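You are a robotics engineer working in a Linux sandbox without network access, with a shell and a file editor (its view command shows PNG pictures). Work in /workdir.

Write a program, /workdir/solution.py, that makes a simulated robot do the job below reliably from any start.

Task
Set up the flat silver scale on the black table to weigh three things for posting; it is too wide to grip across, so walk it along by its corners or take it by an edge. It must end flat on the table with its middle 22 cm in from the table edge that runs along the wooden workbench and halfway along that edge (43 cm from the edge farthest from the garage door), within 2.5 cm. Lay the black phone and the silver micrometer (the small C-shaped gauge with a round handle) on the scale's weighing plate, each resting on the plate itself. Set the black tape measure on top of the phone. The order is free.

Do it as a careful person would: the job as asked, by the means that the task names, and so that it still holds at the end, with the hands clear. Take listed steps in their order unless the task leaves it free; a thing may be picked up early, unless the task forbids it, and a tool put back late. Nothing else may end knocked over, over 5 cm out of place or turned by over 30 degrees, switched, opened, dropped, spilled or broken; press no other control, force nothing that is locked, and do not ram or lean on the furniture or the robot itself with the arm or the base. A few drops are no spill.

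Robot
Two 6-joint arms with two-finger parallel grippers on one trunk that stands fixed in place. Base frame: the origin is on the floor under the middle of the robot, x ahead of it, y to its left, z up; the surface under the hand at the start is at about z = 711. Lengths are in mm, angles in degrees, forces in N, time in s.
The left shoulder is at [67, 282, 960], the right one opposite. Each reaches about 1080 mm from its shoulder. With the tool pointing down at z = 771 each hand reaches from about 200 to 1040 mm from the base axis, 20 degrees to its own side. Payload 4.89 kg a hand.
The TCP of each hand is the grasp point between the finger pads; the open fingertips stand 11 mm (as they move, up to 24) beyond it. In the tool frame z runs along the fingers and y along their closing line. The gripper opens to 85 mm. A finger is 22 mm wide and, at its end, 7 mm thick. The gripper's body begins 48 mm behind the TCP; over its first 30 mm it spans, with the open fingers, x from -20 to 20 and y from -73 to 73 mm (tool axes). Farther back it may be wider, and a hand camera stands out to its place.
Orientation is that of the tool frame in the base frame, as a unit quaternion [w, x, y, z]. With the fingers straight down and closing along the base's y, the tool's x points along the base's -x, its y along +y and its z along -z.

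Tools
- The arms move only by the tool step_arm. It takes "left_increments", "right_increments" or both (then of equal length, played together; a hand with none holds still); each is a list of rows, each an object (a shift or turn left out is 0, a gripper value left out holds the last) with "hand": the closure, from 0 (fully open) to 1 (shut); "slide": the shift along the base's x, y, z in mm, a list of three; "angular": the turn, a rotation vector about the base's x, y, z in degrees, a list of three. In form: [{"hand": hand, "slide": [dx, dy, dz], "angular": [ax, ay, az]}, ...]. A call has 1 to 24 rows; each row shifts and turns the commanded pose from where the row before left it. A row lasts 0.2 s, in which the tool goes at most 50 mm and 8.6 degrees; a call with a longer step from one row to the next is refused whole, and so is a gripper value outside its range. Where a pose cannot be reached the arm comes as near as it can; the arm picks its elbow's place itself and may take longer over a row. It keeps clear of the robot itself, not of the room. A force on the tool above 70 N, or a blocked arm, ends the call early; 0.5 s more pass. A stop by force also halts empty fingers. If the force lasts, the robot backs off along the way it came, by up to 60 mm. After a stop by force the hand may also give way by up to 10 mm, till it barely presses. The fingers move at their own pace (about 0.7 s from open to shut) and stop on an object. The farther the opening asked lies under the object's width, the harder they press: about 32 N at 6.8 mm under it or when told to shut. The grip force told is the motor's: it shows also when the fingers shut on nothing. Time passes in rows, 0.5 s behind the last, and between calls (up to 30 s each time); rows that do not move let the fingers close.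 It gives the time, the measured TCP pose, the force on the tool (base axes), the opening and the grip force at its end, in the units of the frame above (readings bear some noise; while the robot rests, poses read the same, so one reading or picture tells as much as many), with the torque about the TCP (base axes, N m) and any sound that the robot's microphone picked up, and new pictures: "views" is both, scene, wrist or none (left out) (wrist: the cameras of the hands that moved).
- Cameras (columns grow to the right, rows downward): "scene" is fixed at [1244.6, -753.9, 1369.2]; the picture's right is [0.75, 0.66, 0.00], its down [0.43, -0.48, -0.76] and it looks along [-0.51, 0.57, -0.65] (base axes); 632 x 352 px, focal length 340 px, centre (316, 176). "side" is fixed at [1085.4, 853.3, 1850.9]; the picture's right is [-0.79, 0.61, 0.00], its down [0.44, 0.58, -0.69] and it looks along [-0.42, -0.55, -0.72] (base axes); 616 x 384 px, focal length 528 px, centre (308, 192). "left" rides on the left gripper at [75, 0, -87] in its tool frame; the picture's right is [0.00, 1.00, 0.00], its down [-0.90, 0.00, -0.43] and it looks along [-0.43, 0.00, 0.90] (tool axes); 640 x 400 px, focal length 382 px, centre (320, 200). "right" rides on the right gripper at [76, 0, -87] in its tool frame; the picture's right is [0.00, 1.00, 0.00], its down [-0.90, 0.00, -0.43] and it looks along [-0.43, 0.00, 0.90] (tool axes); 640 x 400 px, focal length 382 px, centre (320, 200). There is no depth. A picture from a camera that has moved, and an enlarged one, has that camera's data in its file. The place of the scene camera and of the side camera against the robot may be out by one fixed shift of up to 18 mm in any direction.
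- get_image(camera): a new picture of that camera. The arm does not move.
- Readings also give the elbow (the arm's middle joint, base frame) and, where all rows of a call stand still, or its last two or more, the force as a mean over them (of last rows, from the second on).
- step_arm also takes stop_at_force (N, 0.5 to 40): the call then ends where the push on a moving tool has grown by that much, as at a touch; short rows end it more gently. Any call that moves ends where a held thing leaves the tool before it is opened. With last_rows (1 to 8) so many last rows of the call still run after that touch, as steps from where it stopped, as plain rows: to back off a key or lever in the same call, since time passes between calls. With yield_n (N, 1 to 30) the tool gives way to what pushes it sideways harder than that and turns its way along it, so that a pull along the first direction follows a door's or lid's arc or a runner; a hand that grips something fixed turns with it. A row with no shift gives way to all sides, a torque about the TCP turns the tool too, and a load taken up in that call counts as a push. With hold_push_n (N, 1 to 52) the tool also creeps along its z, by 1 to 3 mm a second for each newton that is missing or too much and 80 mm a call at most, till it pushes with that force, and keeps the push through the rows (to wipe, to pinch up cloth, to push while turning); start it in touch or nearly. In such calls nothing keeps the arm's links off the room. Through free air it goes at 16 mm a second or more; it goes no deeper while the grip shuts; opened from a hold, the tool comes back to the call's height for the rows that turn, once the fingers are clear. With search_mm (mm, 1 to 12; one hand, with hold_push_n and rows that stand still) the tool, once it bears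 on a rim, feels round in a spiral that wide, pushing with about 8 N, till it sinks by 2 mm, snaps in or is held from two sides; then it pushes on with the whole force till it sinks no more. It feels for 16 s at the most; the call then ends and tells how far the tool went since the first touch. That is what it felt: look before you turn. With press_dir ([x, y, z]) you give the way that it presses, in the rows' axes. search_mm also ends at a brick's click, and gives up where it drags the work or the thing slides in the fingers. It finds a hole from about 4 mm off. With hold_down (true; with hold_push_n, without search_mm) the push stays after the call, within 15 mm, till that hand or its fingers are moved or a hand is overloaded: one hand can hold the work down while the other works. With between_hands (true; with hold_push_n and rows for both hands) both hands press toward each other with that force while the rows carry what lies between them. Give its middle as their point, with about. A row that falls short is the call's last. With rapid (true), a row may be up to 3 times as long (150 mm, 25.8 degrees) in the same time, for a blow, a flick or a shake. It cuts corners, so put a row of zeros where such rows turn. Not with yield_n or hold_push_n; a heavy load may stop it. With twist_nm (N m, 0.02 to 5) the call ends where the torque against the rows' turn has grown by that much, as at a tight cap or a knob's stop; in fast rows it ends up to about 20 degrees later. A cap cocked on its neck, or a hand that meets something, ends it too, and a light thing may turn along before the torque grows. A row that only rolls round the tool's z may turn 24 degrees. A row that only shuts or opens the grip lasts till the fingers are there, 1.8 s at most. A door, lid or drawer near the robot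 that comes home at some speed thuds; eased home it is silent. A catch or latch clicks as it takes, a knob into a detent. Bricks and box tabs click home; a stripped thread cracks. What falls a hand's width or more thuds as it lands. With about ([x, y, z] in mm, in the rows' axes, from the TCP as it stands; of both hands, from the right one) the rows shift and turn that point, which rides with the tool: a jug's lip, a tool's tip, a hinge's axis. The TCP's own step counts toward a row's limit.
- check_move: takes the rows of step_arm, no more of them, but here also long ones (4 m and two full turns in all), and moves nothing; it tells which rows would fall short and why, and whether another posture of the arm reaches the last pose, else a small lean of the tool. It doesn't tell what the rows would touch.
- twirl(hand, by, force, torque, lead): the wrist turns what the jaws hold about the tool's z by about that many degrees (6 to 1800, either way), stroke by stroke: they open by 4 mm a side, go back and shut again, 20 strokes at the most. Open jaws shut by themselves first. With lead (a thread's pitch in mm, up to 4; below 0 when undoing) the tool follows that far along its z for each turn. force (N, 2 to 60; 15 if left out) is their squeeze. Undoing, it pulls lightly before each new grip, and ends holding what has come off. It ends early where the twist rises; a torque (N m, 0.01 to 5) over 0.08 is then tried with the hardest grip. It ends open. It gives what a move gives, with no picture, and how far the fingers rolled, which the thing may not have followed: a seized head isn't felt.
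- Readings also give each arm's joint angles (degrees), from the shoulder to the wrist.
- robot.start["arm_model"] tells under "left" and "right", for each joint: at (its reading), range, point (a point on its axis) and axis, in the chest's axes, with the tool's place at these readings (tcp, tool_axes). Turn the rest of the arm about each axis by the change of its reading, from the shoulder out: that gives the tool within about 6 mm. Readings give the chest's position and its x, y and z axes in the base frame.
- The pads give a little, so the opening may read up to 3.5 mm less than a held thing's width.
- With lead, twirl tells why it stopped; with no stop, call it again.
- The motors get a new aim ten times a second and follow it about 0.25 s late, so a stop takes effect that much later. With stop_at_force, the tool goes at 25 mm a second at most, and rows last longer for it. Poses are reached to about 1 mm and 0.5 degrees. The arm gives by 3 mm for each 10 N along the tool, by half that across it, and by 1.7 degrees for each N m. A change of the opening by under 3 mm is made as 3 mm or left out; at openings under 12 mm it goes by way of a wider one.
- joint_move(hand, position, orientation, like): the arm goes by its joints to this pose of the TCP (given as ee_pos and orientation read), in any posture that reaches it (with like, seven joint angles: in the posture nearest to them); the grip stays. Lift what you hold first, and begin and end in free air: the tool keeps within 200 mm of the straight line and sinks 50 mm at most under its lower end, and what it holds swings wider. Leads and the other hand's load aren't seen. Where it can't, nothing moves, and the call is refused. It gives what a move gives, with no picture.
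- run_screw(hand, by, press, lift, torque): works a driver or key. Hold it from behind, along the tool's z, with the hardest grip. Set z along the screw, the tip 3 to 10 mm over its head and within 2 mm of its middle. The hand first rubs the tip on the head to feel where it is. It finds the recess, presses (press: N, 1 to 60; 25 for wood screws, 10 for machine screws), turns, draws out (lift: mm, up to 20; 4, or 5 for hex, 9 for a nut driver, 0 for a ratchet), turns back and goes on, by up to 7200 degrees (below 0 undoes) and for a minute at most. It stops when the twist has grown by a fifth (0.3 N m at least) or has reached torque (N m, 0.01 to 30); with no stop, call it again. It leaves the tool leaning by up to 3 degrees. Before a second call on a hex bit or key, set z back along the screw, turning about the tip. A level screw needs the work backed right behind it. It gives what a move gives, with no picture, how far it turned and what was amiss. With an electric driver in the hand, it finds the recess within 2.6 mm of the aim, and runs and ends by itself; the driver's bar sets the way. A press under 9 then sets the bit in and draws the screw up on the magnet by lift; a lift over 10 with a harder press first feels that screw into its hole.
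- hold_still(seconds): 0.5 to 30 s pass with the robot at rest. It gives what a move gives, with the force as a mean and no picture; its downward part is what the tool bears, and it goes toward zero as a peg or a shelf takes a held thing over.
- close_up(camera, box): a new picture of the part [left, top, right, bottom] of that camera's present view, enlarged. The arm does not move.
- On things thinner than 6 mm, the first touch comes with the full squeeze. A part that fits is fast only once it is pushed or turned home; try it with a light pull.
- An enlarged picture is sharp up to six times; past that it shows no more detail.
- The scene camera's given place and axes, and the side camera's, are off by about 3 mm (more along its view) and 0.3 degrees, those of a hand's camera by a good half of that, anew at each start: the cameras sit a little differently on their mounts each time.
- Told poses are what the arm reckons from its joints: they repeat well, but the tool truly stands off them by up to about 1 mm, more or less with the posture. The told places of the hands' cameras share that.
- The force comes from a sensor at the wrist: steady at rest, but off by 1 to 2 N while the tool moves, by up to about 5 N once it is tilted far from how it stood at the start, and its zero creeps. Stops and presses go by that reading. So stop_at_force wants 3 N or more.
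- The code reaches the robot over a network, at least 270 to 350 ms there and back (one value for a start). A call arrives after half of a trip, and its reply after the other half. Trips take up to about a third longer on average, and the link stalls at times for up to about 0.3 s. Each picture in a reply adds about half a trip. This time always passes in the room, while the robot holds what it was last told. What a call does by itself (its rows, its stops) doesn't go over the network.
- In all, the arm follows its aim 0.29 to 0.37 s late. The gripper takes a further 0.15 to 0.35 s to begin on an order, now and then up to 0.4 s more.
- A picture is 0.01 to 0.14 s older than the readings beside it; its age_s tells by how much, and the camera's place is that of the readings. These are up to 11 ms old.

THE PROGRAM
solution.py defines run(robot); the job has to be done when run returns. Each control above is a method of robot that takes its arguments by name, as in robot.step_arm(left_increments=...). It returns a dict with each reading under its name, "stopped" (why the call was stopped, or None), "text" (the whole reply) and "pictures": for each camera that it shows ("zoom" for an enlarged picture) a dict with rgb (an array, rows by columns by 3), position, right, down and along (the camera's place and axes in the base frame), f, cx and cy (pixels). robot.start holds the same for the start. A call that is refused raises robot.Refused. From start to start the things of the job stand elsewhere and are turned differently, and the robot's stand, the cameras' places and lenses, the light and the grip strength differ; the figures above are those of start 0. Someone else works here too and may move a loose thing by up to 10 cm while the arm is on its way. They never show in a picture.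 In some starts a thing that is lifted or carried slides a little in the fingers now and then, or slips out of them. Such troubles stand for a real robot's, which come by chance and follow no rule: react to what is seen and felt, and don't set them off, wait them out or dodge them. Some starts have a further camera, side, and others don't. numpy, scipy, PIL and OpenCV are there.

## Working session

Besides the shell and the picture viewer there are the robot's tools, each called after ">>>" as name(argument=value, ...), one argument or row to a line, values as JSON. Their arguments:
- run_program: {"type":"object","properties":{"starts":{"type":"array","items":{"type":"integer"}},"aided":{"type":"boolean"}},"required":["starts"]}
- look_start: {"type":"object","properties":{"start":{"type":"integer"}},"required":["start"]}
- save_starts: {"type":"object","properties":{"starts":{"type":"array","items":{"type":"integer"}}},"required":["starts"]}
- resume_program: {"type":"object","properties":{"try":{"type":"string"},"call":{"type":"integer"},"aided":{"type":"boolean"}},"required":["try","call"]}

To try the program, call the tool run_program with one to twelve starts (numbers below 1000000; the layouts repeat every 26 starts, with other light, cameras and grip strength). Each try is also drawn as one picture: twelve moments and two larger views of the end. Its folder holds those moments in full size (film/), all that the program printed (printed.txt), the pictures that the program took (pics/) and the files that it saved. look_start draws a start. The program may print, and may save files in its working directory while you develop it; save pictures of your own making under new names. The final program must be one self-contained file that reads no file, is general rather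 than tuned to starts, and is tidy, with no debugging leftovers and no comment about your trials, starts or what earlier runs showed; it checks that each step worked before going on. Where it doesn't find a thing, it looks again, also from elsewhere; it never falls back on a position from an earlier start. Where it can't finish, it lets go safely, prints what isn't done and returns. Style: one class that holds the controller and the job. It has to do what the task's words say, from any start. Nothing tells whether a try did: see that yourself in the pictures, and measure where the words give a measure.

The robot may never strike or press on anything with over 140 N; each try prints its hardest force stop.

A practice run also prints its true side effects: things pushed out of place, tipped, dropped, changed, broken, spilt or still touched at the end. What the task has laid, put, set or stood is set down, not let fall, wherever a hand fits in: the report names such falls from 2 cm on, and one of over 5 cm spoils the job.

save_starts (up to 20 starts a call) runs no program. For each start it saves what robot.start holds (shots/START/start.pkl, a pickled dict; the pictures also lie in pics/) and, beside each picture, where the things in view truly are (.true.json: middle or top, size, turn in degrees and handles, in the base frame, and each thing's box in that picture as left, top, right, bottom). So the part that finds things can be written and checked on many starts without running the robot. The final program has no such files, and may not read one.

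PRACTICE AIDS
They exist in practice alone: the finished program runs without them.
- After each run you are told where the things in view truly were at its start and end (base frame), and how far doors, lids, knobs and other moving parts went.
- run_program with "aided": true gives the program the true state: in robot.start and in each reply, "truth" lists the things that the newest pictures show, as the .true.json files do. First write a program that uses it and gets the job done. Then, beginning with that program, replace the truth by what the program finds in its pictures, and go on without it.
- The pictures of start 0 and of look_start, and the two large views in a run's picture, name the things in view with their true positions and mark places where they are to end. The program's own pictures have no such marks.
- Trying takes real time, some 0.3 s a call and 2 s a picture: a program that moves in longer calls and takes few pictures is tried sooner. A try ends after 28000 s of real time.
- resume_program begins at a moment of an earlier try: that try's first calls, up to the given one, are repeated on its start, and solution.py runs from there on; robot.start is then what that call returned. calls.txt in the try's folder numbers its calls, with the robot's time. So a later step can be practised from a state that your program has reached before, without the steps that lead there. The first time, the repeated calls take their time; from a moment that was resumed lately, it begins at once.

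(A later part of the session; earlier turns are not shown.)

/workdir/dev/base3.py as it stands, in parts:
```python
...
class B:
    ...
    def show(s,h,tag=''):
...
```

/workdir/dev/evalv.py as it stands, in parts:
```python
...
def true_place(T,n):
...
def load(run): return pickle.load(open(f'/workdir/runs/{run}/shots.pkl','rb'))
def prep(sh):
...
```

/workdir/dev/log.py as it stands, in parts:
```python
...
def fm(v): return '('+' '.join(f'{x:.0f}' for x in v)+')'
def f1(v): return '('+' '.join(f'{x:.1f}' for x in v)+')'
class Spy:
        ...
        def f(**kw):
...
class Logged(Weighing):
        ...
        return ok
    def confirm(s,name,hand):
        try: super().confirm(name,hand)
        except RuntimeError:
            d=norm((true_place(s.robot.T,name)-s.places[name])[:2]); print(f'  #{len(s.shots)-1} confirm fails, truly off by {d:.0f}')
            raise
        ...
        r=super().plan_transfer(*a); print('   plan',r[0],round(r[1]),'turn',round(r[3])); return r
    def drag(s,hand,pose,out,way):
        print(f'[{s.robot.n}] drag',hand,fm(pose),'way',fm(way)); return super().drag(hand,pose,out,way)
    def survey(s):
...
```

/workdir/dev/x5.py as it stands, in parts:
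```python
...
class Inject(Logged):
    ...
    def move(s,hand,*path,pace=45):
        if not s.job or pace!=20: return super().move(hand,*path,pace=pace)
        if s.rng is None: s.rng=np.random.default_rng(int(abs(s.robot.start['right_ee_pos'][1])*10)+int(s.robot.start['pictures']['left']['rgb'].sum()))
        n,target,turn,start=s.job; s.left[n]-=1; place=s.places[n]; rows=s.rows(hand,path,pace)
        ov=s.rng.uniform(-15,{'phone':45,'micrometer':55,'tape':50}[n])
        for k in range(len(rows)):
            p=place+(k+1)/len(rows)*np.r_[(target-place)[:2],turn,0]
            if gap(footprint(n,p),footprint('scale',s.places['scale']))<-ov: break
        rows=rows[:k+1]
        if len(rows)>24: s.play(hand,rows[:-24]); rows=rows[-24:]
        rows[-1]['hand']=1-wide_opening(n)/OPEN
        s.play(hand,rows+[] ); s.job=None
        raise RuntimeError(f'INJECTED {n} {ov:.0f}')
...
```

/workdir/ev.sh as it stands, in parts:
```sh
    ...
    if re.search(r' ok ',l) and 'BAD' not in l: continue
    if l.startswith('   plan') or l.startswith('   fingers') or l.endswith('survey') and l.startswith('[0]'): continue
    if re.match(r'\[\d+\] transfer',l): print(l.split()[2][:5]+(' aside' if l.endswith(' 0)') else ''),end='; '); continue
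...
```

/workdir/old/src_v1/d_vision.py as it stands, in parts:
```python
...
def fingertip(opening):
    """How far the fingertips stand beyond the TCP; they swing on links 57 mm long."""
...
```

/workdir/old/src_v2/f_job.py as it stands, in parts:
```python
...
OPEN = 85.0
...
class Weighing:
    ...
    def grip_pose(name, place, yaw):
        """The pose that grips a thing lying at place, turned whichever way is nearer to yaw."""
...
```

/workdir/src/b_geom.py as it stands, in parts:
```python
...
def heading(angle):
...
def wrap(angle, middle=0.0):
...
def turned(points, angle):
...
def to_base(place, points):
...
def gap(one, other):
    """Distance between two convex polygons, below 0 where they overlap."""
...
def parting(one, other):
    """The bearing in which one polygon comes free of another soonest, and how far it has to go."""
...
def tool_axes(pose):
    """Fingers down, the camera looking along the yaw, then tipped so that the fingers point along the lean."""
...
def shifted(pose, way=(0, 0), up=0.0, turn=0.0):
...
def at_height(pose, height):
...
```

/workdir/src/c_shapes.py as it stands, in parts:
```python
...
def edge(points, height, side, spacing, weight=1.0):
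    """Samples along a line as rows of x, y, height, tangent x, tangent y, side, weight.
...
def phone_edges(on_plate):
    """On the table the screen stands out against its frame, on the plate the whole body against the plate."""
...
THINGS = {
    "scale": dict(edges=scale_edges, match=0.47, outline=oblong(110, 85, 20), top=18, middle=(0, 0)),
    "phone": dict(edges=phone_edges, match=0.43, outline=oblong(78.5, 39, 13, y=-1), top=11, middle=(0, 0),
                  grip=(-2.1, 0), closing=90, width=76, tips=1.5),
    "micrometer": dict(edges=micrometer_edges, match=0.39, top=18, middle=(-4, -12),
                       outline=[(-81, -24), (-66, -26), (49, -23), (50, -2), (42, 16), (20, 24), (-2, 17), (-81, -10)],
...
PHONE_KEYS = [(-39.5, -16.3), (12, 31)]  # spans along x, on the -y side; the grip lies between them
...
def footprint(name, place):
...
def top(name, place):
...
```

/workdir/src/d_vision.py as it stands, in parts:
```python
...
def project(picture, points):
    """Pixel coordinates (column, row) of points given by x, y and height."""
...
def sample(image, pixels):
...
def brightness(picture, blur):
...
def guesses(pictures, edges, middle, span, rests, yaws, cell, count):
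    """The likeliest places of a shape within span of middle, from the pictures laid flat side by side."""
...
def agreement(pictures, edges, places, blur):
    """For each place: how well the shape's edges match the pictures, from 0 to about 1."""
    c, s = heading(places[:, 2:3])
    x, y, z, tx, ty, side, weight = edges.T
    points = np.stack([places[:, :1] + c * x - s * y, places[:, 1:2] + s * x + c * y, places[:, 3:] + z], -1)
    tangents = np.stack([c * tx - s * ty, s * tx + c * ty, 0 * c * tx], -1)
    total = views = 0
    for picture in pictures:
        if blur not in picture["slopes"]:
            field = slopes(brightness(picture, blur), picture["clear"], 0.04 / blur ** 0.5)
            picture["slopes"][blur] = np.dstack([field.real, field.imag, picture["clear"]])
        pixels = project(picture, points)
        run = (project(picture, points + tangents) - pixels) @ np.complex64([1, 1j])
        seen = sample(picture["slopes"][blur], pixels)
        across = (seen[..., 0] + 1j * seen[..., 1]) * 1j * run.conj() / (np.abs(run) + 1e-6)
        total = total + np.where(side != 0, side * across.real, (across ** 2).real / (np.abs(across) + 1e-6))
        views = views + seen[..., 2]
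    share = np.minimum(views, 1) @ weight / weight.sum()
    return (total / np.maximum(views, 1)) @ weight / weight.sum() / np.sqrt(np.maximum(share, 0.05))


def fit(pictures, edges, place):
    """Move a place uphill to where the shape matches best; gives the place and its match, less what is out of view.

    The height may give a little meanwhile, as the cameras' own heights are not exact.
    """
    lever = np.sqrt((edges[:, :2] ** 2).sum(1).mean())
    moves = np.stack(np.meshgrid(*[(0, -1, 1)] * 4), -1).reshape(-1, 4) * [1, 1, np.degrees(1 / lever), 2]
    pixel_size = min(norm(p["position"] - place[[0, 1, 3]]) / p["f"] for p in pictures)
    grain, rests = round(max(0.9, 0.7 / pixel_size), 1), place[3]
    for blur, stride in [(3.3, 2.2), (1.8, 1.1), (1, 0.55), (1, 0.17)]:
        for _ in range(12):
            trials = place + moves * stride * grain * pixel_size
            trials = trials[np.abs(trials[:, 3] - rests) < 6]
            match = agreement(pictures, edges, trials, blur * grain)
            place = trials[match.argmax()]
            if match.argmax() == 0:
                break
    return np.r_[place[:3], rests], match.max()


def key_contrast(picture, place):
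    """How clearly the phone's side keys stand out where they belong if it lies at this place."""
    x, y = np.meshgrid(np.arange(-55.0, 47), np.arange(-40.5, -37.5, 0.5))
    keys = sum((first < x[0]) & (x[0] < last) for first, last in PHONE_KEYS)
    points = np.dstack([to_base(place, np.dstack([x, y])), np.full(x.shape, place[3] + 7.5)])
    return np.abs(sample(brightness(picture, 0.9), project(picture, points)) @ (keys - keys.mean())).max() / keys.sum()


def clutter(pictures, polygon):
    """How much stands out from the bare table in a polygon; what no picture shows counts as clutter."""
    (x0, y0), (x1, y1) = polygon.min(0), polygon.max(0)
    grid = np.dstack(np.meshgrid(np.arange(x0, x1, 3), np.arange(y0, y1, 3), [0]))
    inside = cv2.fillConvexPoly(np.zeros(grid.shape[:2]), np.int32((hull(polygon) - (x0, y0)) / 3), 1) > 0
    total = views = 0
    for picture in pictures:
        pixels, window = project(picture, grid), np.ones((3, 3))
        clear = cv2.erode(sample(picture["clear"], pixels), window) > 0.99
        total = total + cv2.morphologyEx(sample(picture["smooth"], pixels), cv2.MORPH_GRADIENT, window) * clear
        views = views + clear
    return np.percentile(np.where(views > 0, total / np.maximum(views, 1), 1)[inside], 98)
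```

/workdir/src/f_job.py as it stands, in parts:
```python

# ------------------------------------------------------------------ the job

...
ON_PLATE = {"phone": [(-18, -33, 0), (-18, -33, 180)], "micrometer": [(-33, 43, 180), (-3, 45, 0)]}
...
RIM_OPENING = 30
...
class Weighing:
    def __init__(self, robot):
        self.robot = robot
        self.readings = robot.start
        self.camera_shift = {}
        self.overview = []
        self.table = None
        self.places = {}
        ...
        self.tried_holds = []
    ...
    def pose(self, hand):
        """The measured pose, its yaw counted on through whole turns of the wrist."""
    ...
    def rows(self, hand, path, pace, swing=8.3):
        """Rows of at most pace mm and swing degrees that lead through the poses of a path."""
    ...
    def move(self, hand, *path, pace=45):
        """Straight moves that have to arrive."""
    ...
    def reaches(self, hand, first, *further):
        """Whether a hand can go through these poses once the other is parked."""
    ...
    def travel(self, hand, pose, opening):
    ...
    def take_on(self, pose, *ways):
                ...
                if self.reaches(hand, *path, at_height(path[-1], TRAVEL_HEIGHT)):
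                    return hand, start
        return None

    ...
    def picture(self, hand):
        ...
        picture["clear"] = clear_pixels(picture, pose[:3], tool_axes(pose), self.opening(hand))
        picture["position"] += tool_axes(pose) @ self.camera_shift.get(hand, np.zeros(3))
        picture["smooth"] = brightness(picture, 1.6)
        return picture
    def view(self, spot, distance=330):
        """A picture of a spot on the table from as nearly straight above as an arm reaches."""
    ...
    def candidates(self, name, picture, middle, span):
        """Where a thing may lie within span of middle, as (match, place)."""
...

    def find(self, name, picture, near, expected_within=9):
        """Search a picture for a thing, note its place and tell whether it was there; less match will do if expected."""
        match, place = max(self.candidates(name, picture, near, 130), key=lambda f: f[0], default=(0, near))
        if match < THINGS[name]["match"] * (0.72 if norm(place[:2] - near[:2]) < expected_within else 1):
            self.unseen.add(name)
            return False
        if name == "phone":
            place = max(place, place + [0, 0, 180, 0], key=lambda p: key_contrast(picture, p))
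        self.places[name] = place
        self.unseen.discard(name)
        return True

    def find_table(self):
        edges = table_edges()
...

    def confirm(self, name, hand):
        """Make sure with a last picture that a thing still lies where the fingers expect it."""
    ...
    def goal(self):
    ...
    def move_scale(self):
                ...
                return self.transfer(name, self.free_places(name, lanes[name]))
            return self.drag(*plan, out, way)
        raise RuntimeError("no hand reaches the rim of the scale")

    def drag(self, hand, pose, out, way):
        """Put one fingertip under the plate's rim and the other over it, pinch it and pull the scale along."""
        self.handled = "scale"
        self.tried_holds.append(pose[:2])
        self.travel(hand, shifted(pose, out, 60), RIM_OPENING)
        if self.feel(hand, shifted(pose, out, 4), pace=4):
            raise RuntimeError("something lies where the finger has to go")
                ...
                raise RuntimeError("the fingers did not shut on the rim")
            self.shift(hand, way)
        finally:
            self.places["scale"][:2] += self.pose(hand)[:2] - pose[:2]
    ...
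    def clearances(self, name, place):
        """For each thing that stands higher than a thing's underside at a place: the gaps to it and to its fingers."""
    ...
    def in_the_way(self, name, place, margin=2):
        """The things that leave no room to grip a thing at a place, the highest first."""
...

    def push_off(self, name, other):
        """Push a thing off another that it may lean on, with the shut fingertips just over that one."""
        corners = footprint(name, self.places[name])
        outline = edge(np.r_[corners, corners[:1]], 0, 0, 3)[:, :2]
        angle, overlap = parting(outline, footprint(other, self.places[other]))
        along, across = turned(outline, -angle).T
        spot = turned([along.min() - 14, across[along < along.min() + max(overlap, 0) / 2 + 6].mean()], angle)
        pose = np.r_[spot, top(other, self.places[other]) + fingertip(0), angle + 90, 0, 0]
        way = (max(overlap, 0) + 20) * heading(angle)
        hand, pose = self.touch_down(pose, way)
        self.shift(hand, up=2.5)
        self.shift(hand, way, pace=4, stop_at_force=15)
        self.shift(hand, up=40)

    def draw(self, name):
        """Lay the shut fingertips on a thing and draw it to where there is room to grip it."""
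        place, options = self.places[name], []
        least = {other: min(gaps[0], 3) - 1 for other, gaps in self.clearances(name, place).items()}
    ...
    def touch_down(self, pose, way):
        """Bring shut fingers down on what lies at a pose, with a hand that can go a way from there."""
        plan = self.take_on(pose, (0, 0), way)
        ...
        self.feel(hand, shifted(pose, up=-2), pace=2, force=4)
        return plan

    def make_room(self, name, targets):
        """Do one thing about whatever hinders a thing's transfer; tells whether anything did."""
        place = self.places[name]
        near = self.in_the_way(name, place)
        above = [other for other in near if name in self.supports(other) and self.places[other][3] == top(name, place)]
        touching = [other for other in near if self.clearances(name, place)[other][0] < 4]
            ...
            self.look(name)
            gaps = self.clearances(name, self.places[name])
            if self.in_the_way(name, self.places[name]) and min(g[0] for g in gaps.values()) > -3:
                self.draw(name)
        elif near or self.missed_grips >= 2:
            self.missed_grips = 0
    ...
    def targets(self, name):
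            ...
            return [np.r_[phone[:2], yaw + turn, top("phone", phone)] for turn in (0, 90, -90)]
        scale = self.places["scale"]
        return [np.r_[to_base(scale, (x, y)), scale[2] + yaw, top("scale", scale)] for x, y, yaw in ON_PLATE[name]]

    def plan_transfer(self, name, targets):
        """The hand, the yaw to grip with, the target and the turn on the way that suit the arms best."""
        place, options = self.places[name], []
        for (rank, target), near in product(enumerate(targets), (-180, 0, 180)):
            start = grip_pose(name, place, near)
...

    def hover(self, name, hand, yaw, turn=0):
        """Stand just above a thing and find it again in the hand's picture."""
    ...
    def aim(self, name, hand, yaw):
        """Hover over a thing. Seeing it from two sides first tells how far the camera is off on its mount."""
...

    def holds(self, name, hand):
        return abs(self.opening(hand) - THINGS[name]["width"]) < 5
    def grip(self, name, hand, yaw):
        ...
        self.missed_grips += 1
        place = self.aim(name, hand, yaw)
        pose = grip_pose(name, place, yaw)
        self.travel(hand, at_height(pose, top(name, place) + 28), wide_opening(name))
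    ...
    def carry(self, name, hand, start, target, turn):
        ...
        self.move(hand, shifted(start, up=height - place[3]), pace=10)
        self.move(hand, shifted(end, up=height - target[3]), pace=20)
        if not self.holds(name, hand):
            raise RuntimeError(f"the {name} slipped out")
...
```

```bash
cd /workdir; python3 - <<'E'
s=open('src/d_vision.py').read()
a='''    share = np.minimum(views, 1) @ weight / weight.sum()
    return (total / np.maximum(views, 1)) @ weight / weight.sum() / np.sqrt(np.maximum(share, 0.05))'''
assert a in s
s=s.replace(a,'''    return (total / np.maximum(views, 1)) @ weight / weight.sum()''')
s=s.replace("gives the place and its match, less what is out of view.","gives the place and its match.")
open('src/d_vision.py','w').write(s)
E
cd dev; cat > v6.py <<'E'
from evalv import *
import evalv
RUNS=[os.path.basename(d) for a in ('014','015','018','019') for d in sorted(glob.glob(f'/workdir/runs/{a}_*'))]
D=[]
for r in RUNS:
    S=load(r)
    for i,sh in enumerate(S[:-1]):
        tp=true_place(sh['truth'],'phone')
        if sh['tag'].startswith('hover') and S[i+1]['tag'].startswith('hover') and norm(sh['pose'][:2]-tp[:2])<15 and tp[3]==0 and sh['truth']['mobile phone']['tilt']<3 and abs(sh['pose'][2]-53)<4:
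            D.append((r,i,sh,S[i+1],S[i+2] if i+2<len(S) else None,tp))
pickle.dump(D,open('/tmp/ph.pkl','wb')); print(len(D))
E
python3 v6.py; cat > v7.py <<'E'
from evalv import *
D=pickle.load(open('/tmp/ph.pkl','rb'))
def keyscan(p,pl):
    o=np.arange(-6,6.1,.25); c=[key_contrast(p,np.r_[to_base(pl,(d,0)),pl[2:]]) for d in o]; return o[np.argmax(c)]
R=[]
for r,i,a,b,c,tp in D:
    row=[]
    for sh in (a,b):
        p=prep(sh); e=phone_edges(0); g=guesses([p],e,tp,130,0,np.arange(0,180,3),2.,4); pl,m=max((fit([p],e,x) for x in g),key=lambda f:f[1])
        pl[2]=tp[2]+wrap(2*(pl[2]-tp[2]))/2
        k=key_contrast(p,pl),key_contrast(p,pl+[0,0,180,0]); ex=turned((pl-tp)[:2],-tp[2])
        row+=[ex[0],ex[1],ex[0]+keyscan(p,pl),m,k[0]/k[1]]
    R.append(row)
R=np.array(R); np.set_printoptions(linewidth=200,precision=1,suppress=True)
print('x',(R[:,0]+R[:,5])/2); print('y',(R[:,1]+R[:,6])/2); print('xk',(R[:,2]+R[:,7])/2)
for k in range(3): v=(R[:,k]+R[:,5+k])/2; print(k,v.mean().round(2),v.std().round(2))
print('match',np.sort(R[:,[3,8]].ravel())[:8]*100,'key ratio',np.sort(R[:,[4,9]].ravel())[:12])
E
python3 v7.py
```

```text
34
x [ 0.5  0.7 -1.9 -0.7 -0.8 -1.3  0.2  0.2 -0.2  0.2  0.4 -0.9 -1.9  1.1  0.2  1.4  1.3  1.1  1.5  1.1  1.4 -2.2 -0.6  1.5  1.9  1.9  2.4  2.2 -0.1 -0.5 -0.2 -1.6 -1.   0.6]
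y [ 0.7  0.7 -0.2 -0.7  0.1 -1.8  1.4  0.9  1.6  0.2 -0.1 -1.4 -1.6 -2.2  0.5 -1.  -1.   0.8  1.   1.1 -1.9 -2.6 -2.2 -1.9 -1.6 -0.8 -1.7 -1.5 -2.  -2.3 -2.1 -0.1 -0.6  0.3]
xk [ 1.5  1.3 -0.9 -0.5 -0.6 -1.2  1.2  1.1  0.5  0.3  1.  -0.3 -0.5  1.3  0.7  1.3  1.1  0.7  0.6  1.7  1.   0.7  1.1  1.4  1.   0.9  1.9  1.7  0.6  0.4  0.6 -0.5 -0.4  0.7]
0 0.23 1.23
1 -0.65 1.23
2 0.63 0.79
match [36.  39.4 46.6 46.9 47.1 47.1 47.7 48.1] key ratio [1.5 3.6 3.7 4.8 5.6 5.8 6.2 6.3 6.5 6.8 7.1 7.2]
```

```bash
cd /workdir; python3 - <<'E'
def rep(a,b):
    global s
    assert s.count(a)==1,(s.count(a),a)
    s=s.replace(a,b)
def cut(a,b,new):
    global s
    i=s.index(a); j=s.index(b,i); s=s[:i]+new+s[j:]
s=open('src/d_vision.py').read()
cut("def key_contrast","def clutter",'''def by_keys(picture, place):
    """The phone's place, turned end for end and shifted along its length as its side keys show."""
    image, options = brightness(picture, 0.9), []
    x, y = np.meshgrid(np.arange(-55, 47, 0.5), np.arange(-40.5, -37.5, 0.5))
    keys = sum((first < x[0]) & (x[0] < last) for first, last in PHONE_KEYS)
    for flip, shift in product((0, 180), np.arange(-3.5, 3.6, 0.25)):
        trial = place + np.r_[shift * heading(place[2]), flip, 0]
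        points = np.dstack([to_base(trial, np.dstack([x, y])), np.full(x.shape, place[3] + 7.5)])
        options.append((np.abs(sample(image, project(picture, points)) @ (keys - keys.mean())).max(), trial))
    return max(options, key=lambda o: o[0])[1]


''')
open('src/d_vision.py','w').write(s)
s=open('src/f_job.py').read()
rep("        self.camera_shift = {}\n        self.overview","        self.overview")
rep("                self.camera_shift = {}\n","")
rep('''        picture["position"] += tool_axes(pose) @ self.camera_shift.get(hand, np.zeros(3))\n''',"")
cut("    def find(self","    def find_table",'''    def find(self, name, picture, near, expected_within=9):
        """Search a picture for a thing and note its place; less of a match will do where it was expected."""
        match, place = max(self.candidates(name, picture, near, 130), default=(0, near),
                           key=lambda f: f[0] + 0.01 * heading(f[1][2] - near[2])[0])
        if match < THINGS[name]["match"] * (0.7 if norm(place[:2] - near[:2]) < expected_within else 1):
            self.unseen.add(name)
            return False
        self.places[name] = by_keys(picture, place) if name == "phone" else place
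        self.unseen.discard(name)
        return True

''')
cut("    def confirm(self","    # ------",'''    def aim(self, name, hand, pose):
        """Find a thing exactly from a pose above it; seen from two sides, the camera's own error cancels."""
        turn = next((t for t in (180, -180, 140, -140) if self.reaches(hand, pose, shifted(pose, turn=1.03 * t))), 0)
        before, seen = self.places[name], []
        for side in (shifted(pose, turn=turn), pose):
            self.travel(hand, side, OPEN)
            found = self.find(name, self.picture(hand), before)
            change = self.places[name] - before
            if not found or norm(change[:2]) > 12 or abs(wrap(2 * change[2])) > 16:
                raise RuntimeError(f"the {name} is not where it was")
            seen.append(self.places[name])
        change = seen[0] - seen[1]
        self.places[name] = seen[1] + np.r_[change[:2], wrap(2 * change[2]) / 2, 0] / 2
        return self.places[name]

    def confirm(self, name, hand):
        """Make sure with a last picture that a thing still lies where the fingers expect it."""
        before = self.places[name]
        place, match = fit([self.picture(hand)], THINGS[name]["edges"](before[3] > 0), before)
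        if match < 0.13 or norm(place[:2] - before[:2]) > 11:
            raise RuntimeError(f"the {name} is not where it was")

''')
cut("    def hover(self","    def holds","")
rep('''        place = self.aim(name, hand, yaw)
''','''        place = self.places[name]
        place = self.aim(name, hand, at_height(grip_pose(name, place, yaw), top(name, place) + 42))
''')
rep('''        self.travel(hand, shifted(pose, out, 60), RIM_OPENING)
''','''        before = self.places["scale"]
        above = np.r_[pose[:2] + 2 * out, 170, pose[3], 0, 0]
        if self.reaches(hand, above):
            pose[:2] = to_base(self.aim("scale", hand, above), turned(pose[:2] - before[:2], -before[2]))
        self.travel(hand, shifted(pose, out, 60), RIM_OPENING)
''')
rep("self.tried_holds.append(pose[:2])","self.tried_holds.append(pose[:2].copy())")
rep("            self.shift(hand, way)\n",'            self.shift(hand, self.goal() - self.places["scale"][:2])\n')
rep("return self.drag(*plan, out, way)","return self.drag(*plan, out)")
rep("def drag(self, hand, pose, out, way):","def drag(self, hand, pose, out):")
cut("    def push_off","    def draw",'''    def push_off(self, name, other):
        """Push a thing off another that it may lean on, with the shut fingertips just over that one."""
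        place, outline = self.places[name], THINGS[name]["outline"]
        angle, overlap = parting(footprint(name, place), footprint(other, self.places[other]))
        points = edge(np.r_[outline, outline[:1]], 0, 0, 3)[:, :2]
        along, across = turned(to_base(place, points), -angle).T
        rear = along < along.min() + max(overlap, 0) / 2 + 6
        on_keys = (name == "phone") & (points[:, 1] < -30) & (np.abs(points[:, 0] + 4) < 52)
        contact = np.argmin(np.abs(across - across[rear].mean()) + 200 * ~rear + 400 * on_keys)
        spot = turned([along.min() - 14, across[contact]], angle)
        way = (max(overlap, 0) + 20) * heading(angle)
        hand = self.touch_down(np.r_[spot, top(other, self.places[other]) + fingertip(0), angle + 90, 0, 0], way)
        self.shift(hand, up=2.5)
        self.shift(hand, way, pace=4, stop_at_force=15)
        self.shift(hand, up=40)

''')
rep("        hand, pose = self.touch_down(pose, way)\n        self.play","        hand = self.touch_down(pose, way)\n        self.play")
rep("        return plan\n","        return hand\n")
rep('''"""Bring shut fingers down on what lies at a pose, with a hand that can go a way from there."""''','''"""Bring shut fingers down on what lies at a pose; gives their hand, one that can go a way from there."""''')
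cut("            gaps = self.clearances(name, self.places[name])","        elif near",'''            stayed = norm(self.places[name][:2] - place[:2]) < 5
            came_off = gap(footprint(name, self.places[name]), footprint(touching[0], self.places[touching[0]])) > -3
            if (stayed or came_off) and self.in_the_way(name, self.places[name]):
                self.draw(name)
''')
cut('''        scale = self.places["scale"]
        return [np.r_[to_base(scale, (x, y))''',"    def plan_transfer",'''        scale = self.places["scale"]
        places = [np.r_[to_base(scale, (x, y)), scale[2] + yaw, top("scale", scale)] for x, y, yaw in ON_PLATE[name]]
        if name == "micrometer":  # with its bow trailing it cannot roll over if it falls on the plate's rim
            return [max(places, key=lambda p: (self.places[name] - p)[:2] @ heading(p[2] + 90))]
        return places

''')
rep("        self.move(hand, shifted(end, up=height - target[3]), pace=20)\n","        self.move(hand, shifted(start, up=height - place[3], turn=turn), shifted(end, up=height - target[3]), pace=20)\n")
open('src/f_job.py','w').write(s)
s=open('dev/log.py').read()
rep("def drag(s,hand,pose,out,way):","def drag(s,hand,pose,out):"); rep("super().drag(hand,pose,out,way)","super().drag(hand,pose,out)"); rep("'way',fm(way))","'way',fm(s.goal()-s.places['scale'][:2]))")
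rep("    def confirm(s,name,hand):","""    def aim(s,name,hand,pose):
        pl=super().aim(name,hand,pose); tp=true_place(s.robot.T,name); print('   aimed',name,'err',f1(np.r_[turned((pl-tp)[:2],-tp[2]),wrap(pl[2]-tp[2])])); return pl
    def confirm(s,name,hand):""")
open('dev/log.py','w').write(s)
s=open('dev/x5.py').read()
rep("p=place+(k+1)/len(rows)*np.r_[(target-place)[:2],turn,0]","p=place+np.r_[np.sum([r['slide'][:2] for r in rows[:k+1]],0),sum(r['angular'][2] for r in rows[:k+1]),0]; p[:2]=start[:2]+(p-place)[:2]+turned(place[:2]-start[:2],p[2]-place[2])")
rep("            if gap(","            if abs(p[2]-place[2]-turn)<1 and gap(")
open('dev/x5.py','w').write(s)
E
sed -i "s/l.startswith('   plan') or/l.startswith('   plan') or l.startswith('   aimed') or/" ev.sh
./mk.sh log; cd dev; cat > v8.py <<'E'
from evalv import *
RUNS=[os.path.basename(d) for a in sys.argv[1:] for d in sorted(glob.glob(f'/workdir/runs/{a}_*'))]
R={}
for r in RUNS:
    for i,sh in enumerate(load(r)):
        if not sh['tag'].startswith('confirm'): continue
        n=min(THINGS,key=lambda n:norm(sh['places'][n][:2]-sh['pose'][:2])) if norm(sh['pose'][4:])<5 else 'scale'
        tp=true_place(sh['truth'],n); b=sh['places'][n]
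        if not norm((tp-b)[:2])<7: continue
        p=prep(sh); e=THINGS[n]['edges'](b[3]>0); pl,m=fit([p],e,b)
        F=[fit([p],e,b+np.r_[d*heading(a),0,0]) +(b+np.r_[d*heading(a),0,0],) for d in (30,60) for a in (0,120,240)]
        R.setdefault(n,[]).append((m,norm((pl-b)[:2]),max([f[1] for f in F if norm((f[0]-f[2])[:2])<11],default=0)))
for n,v in R.items(): v=np.array(v); print(n,len(v),'true',np.sort(v[:,0])[[0,1,2,len(v)//2]].round(2),'shift',np.sort(v[:,1])[-3:].round(1),'false',np.percentile(v[:,2],[50,90]).round(2))
E
python3 v8.py 015 019
```

```text
micrometer 22 true [0.38 0.42 0.43 0.54] shift [1.1 1.3 1.4] false [0.1  0.16]
scale 24 true [0.22 0.23 0.25 0.32] shift [5.7 5.9 5.9] false [0.2  0.25]
phone 32 true [0.27 0.29 0.33 0.39] shift [3.2 4.7 8.9] false [0.19 0.29]
tape 15 true [0.37 0.37 0.4  0.46] shift [2.3 3.  3.5] false [0.11 0.16]
```

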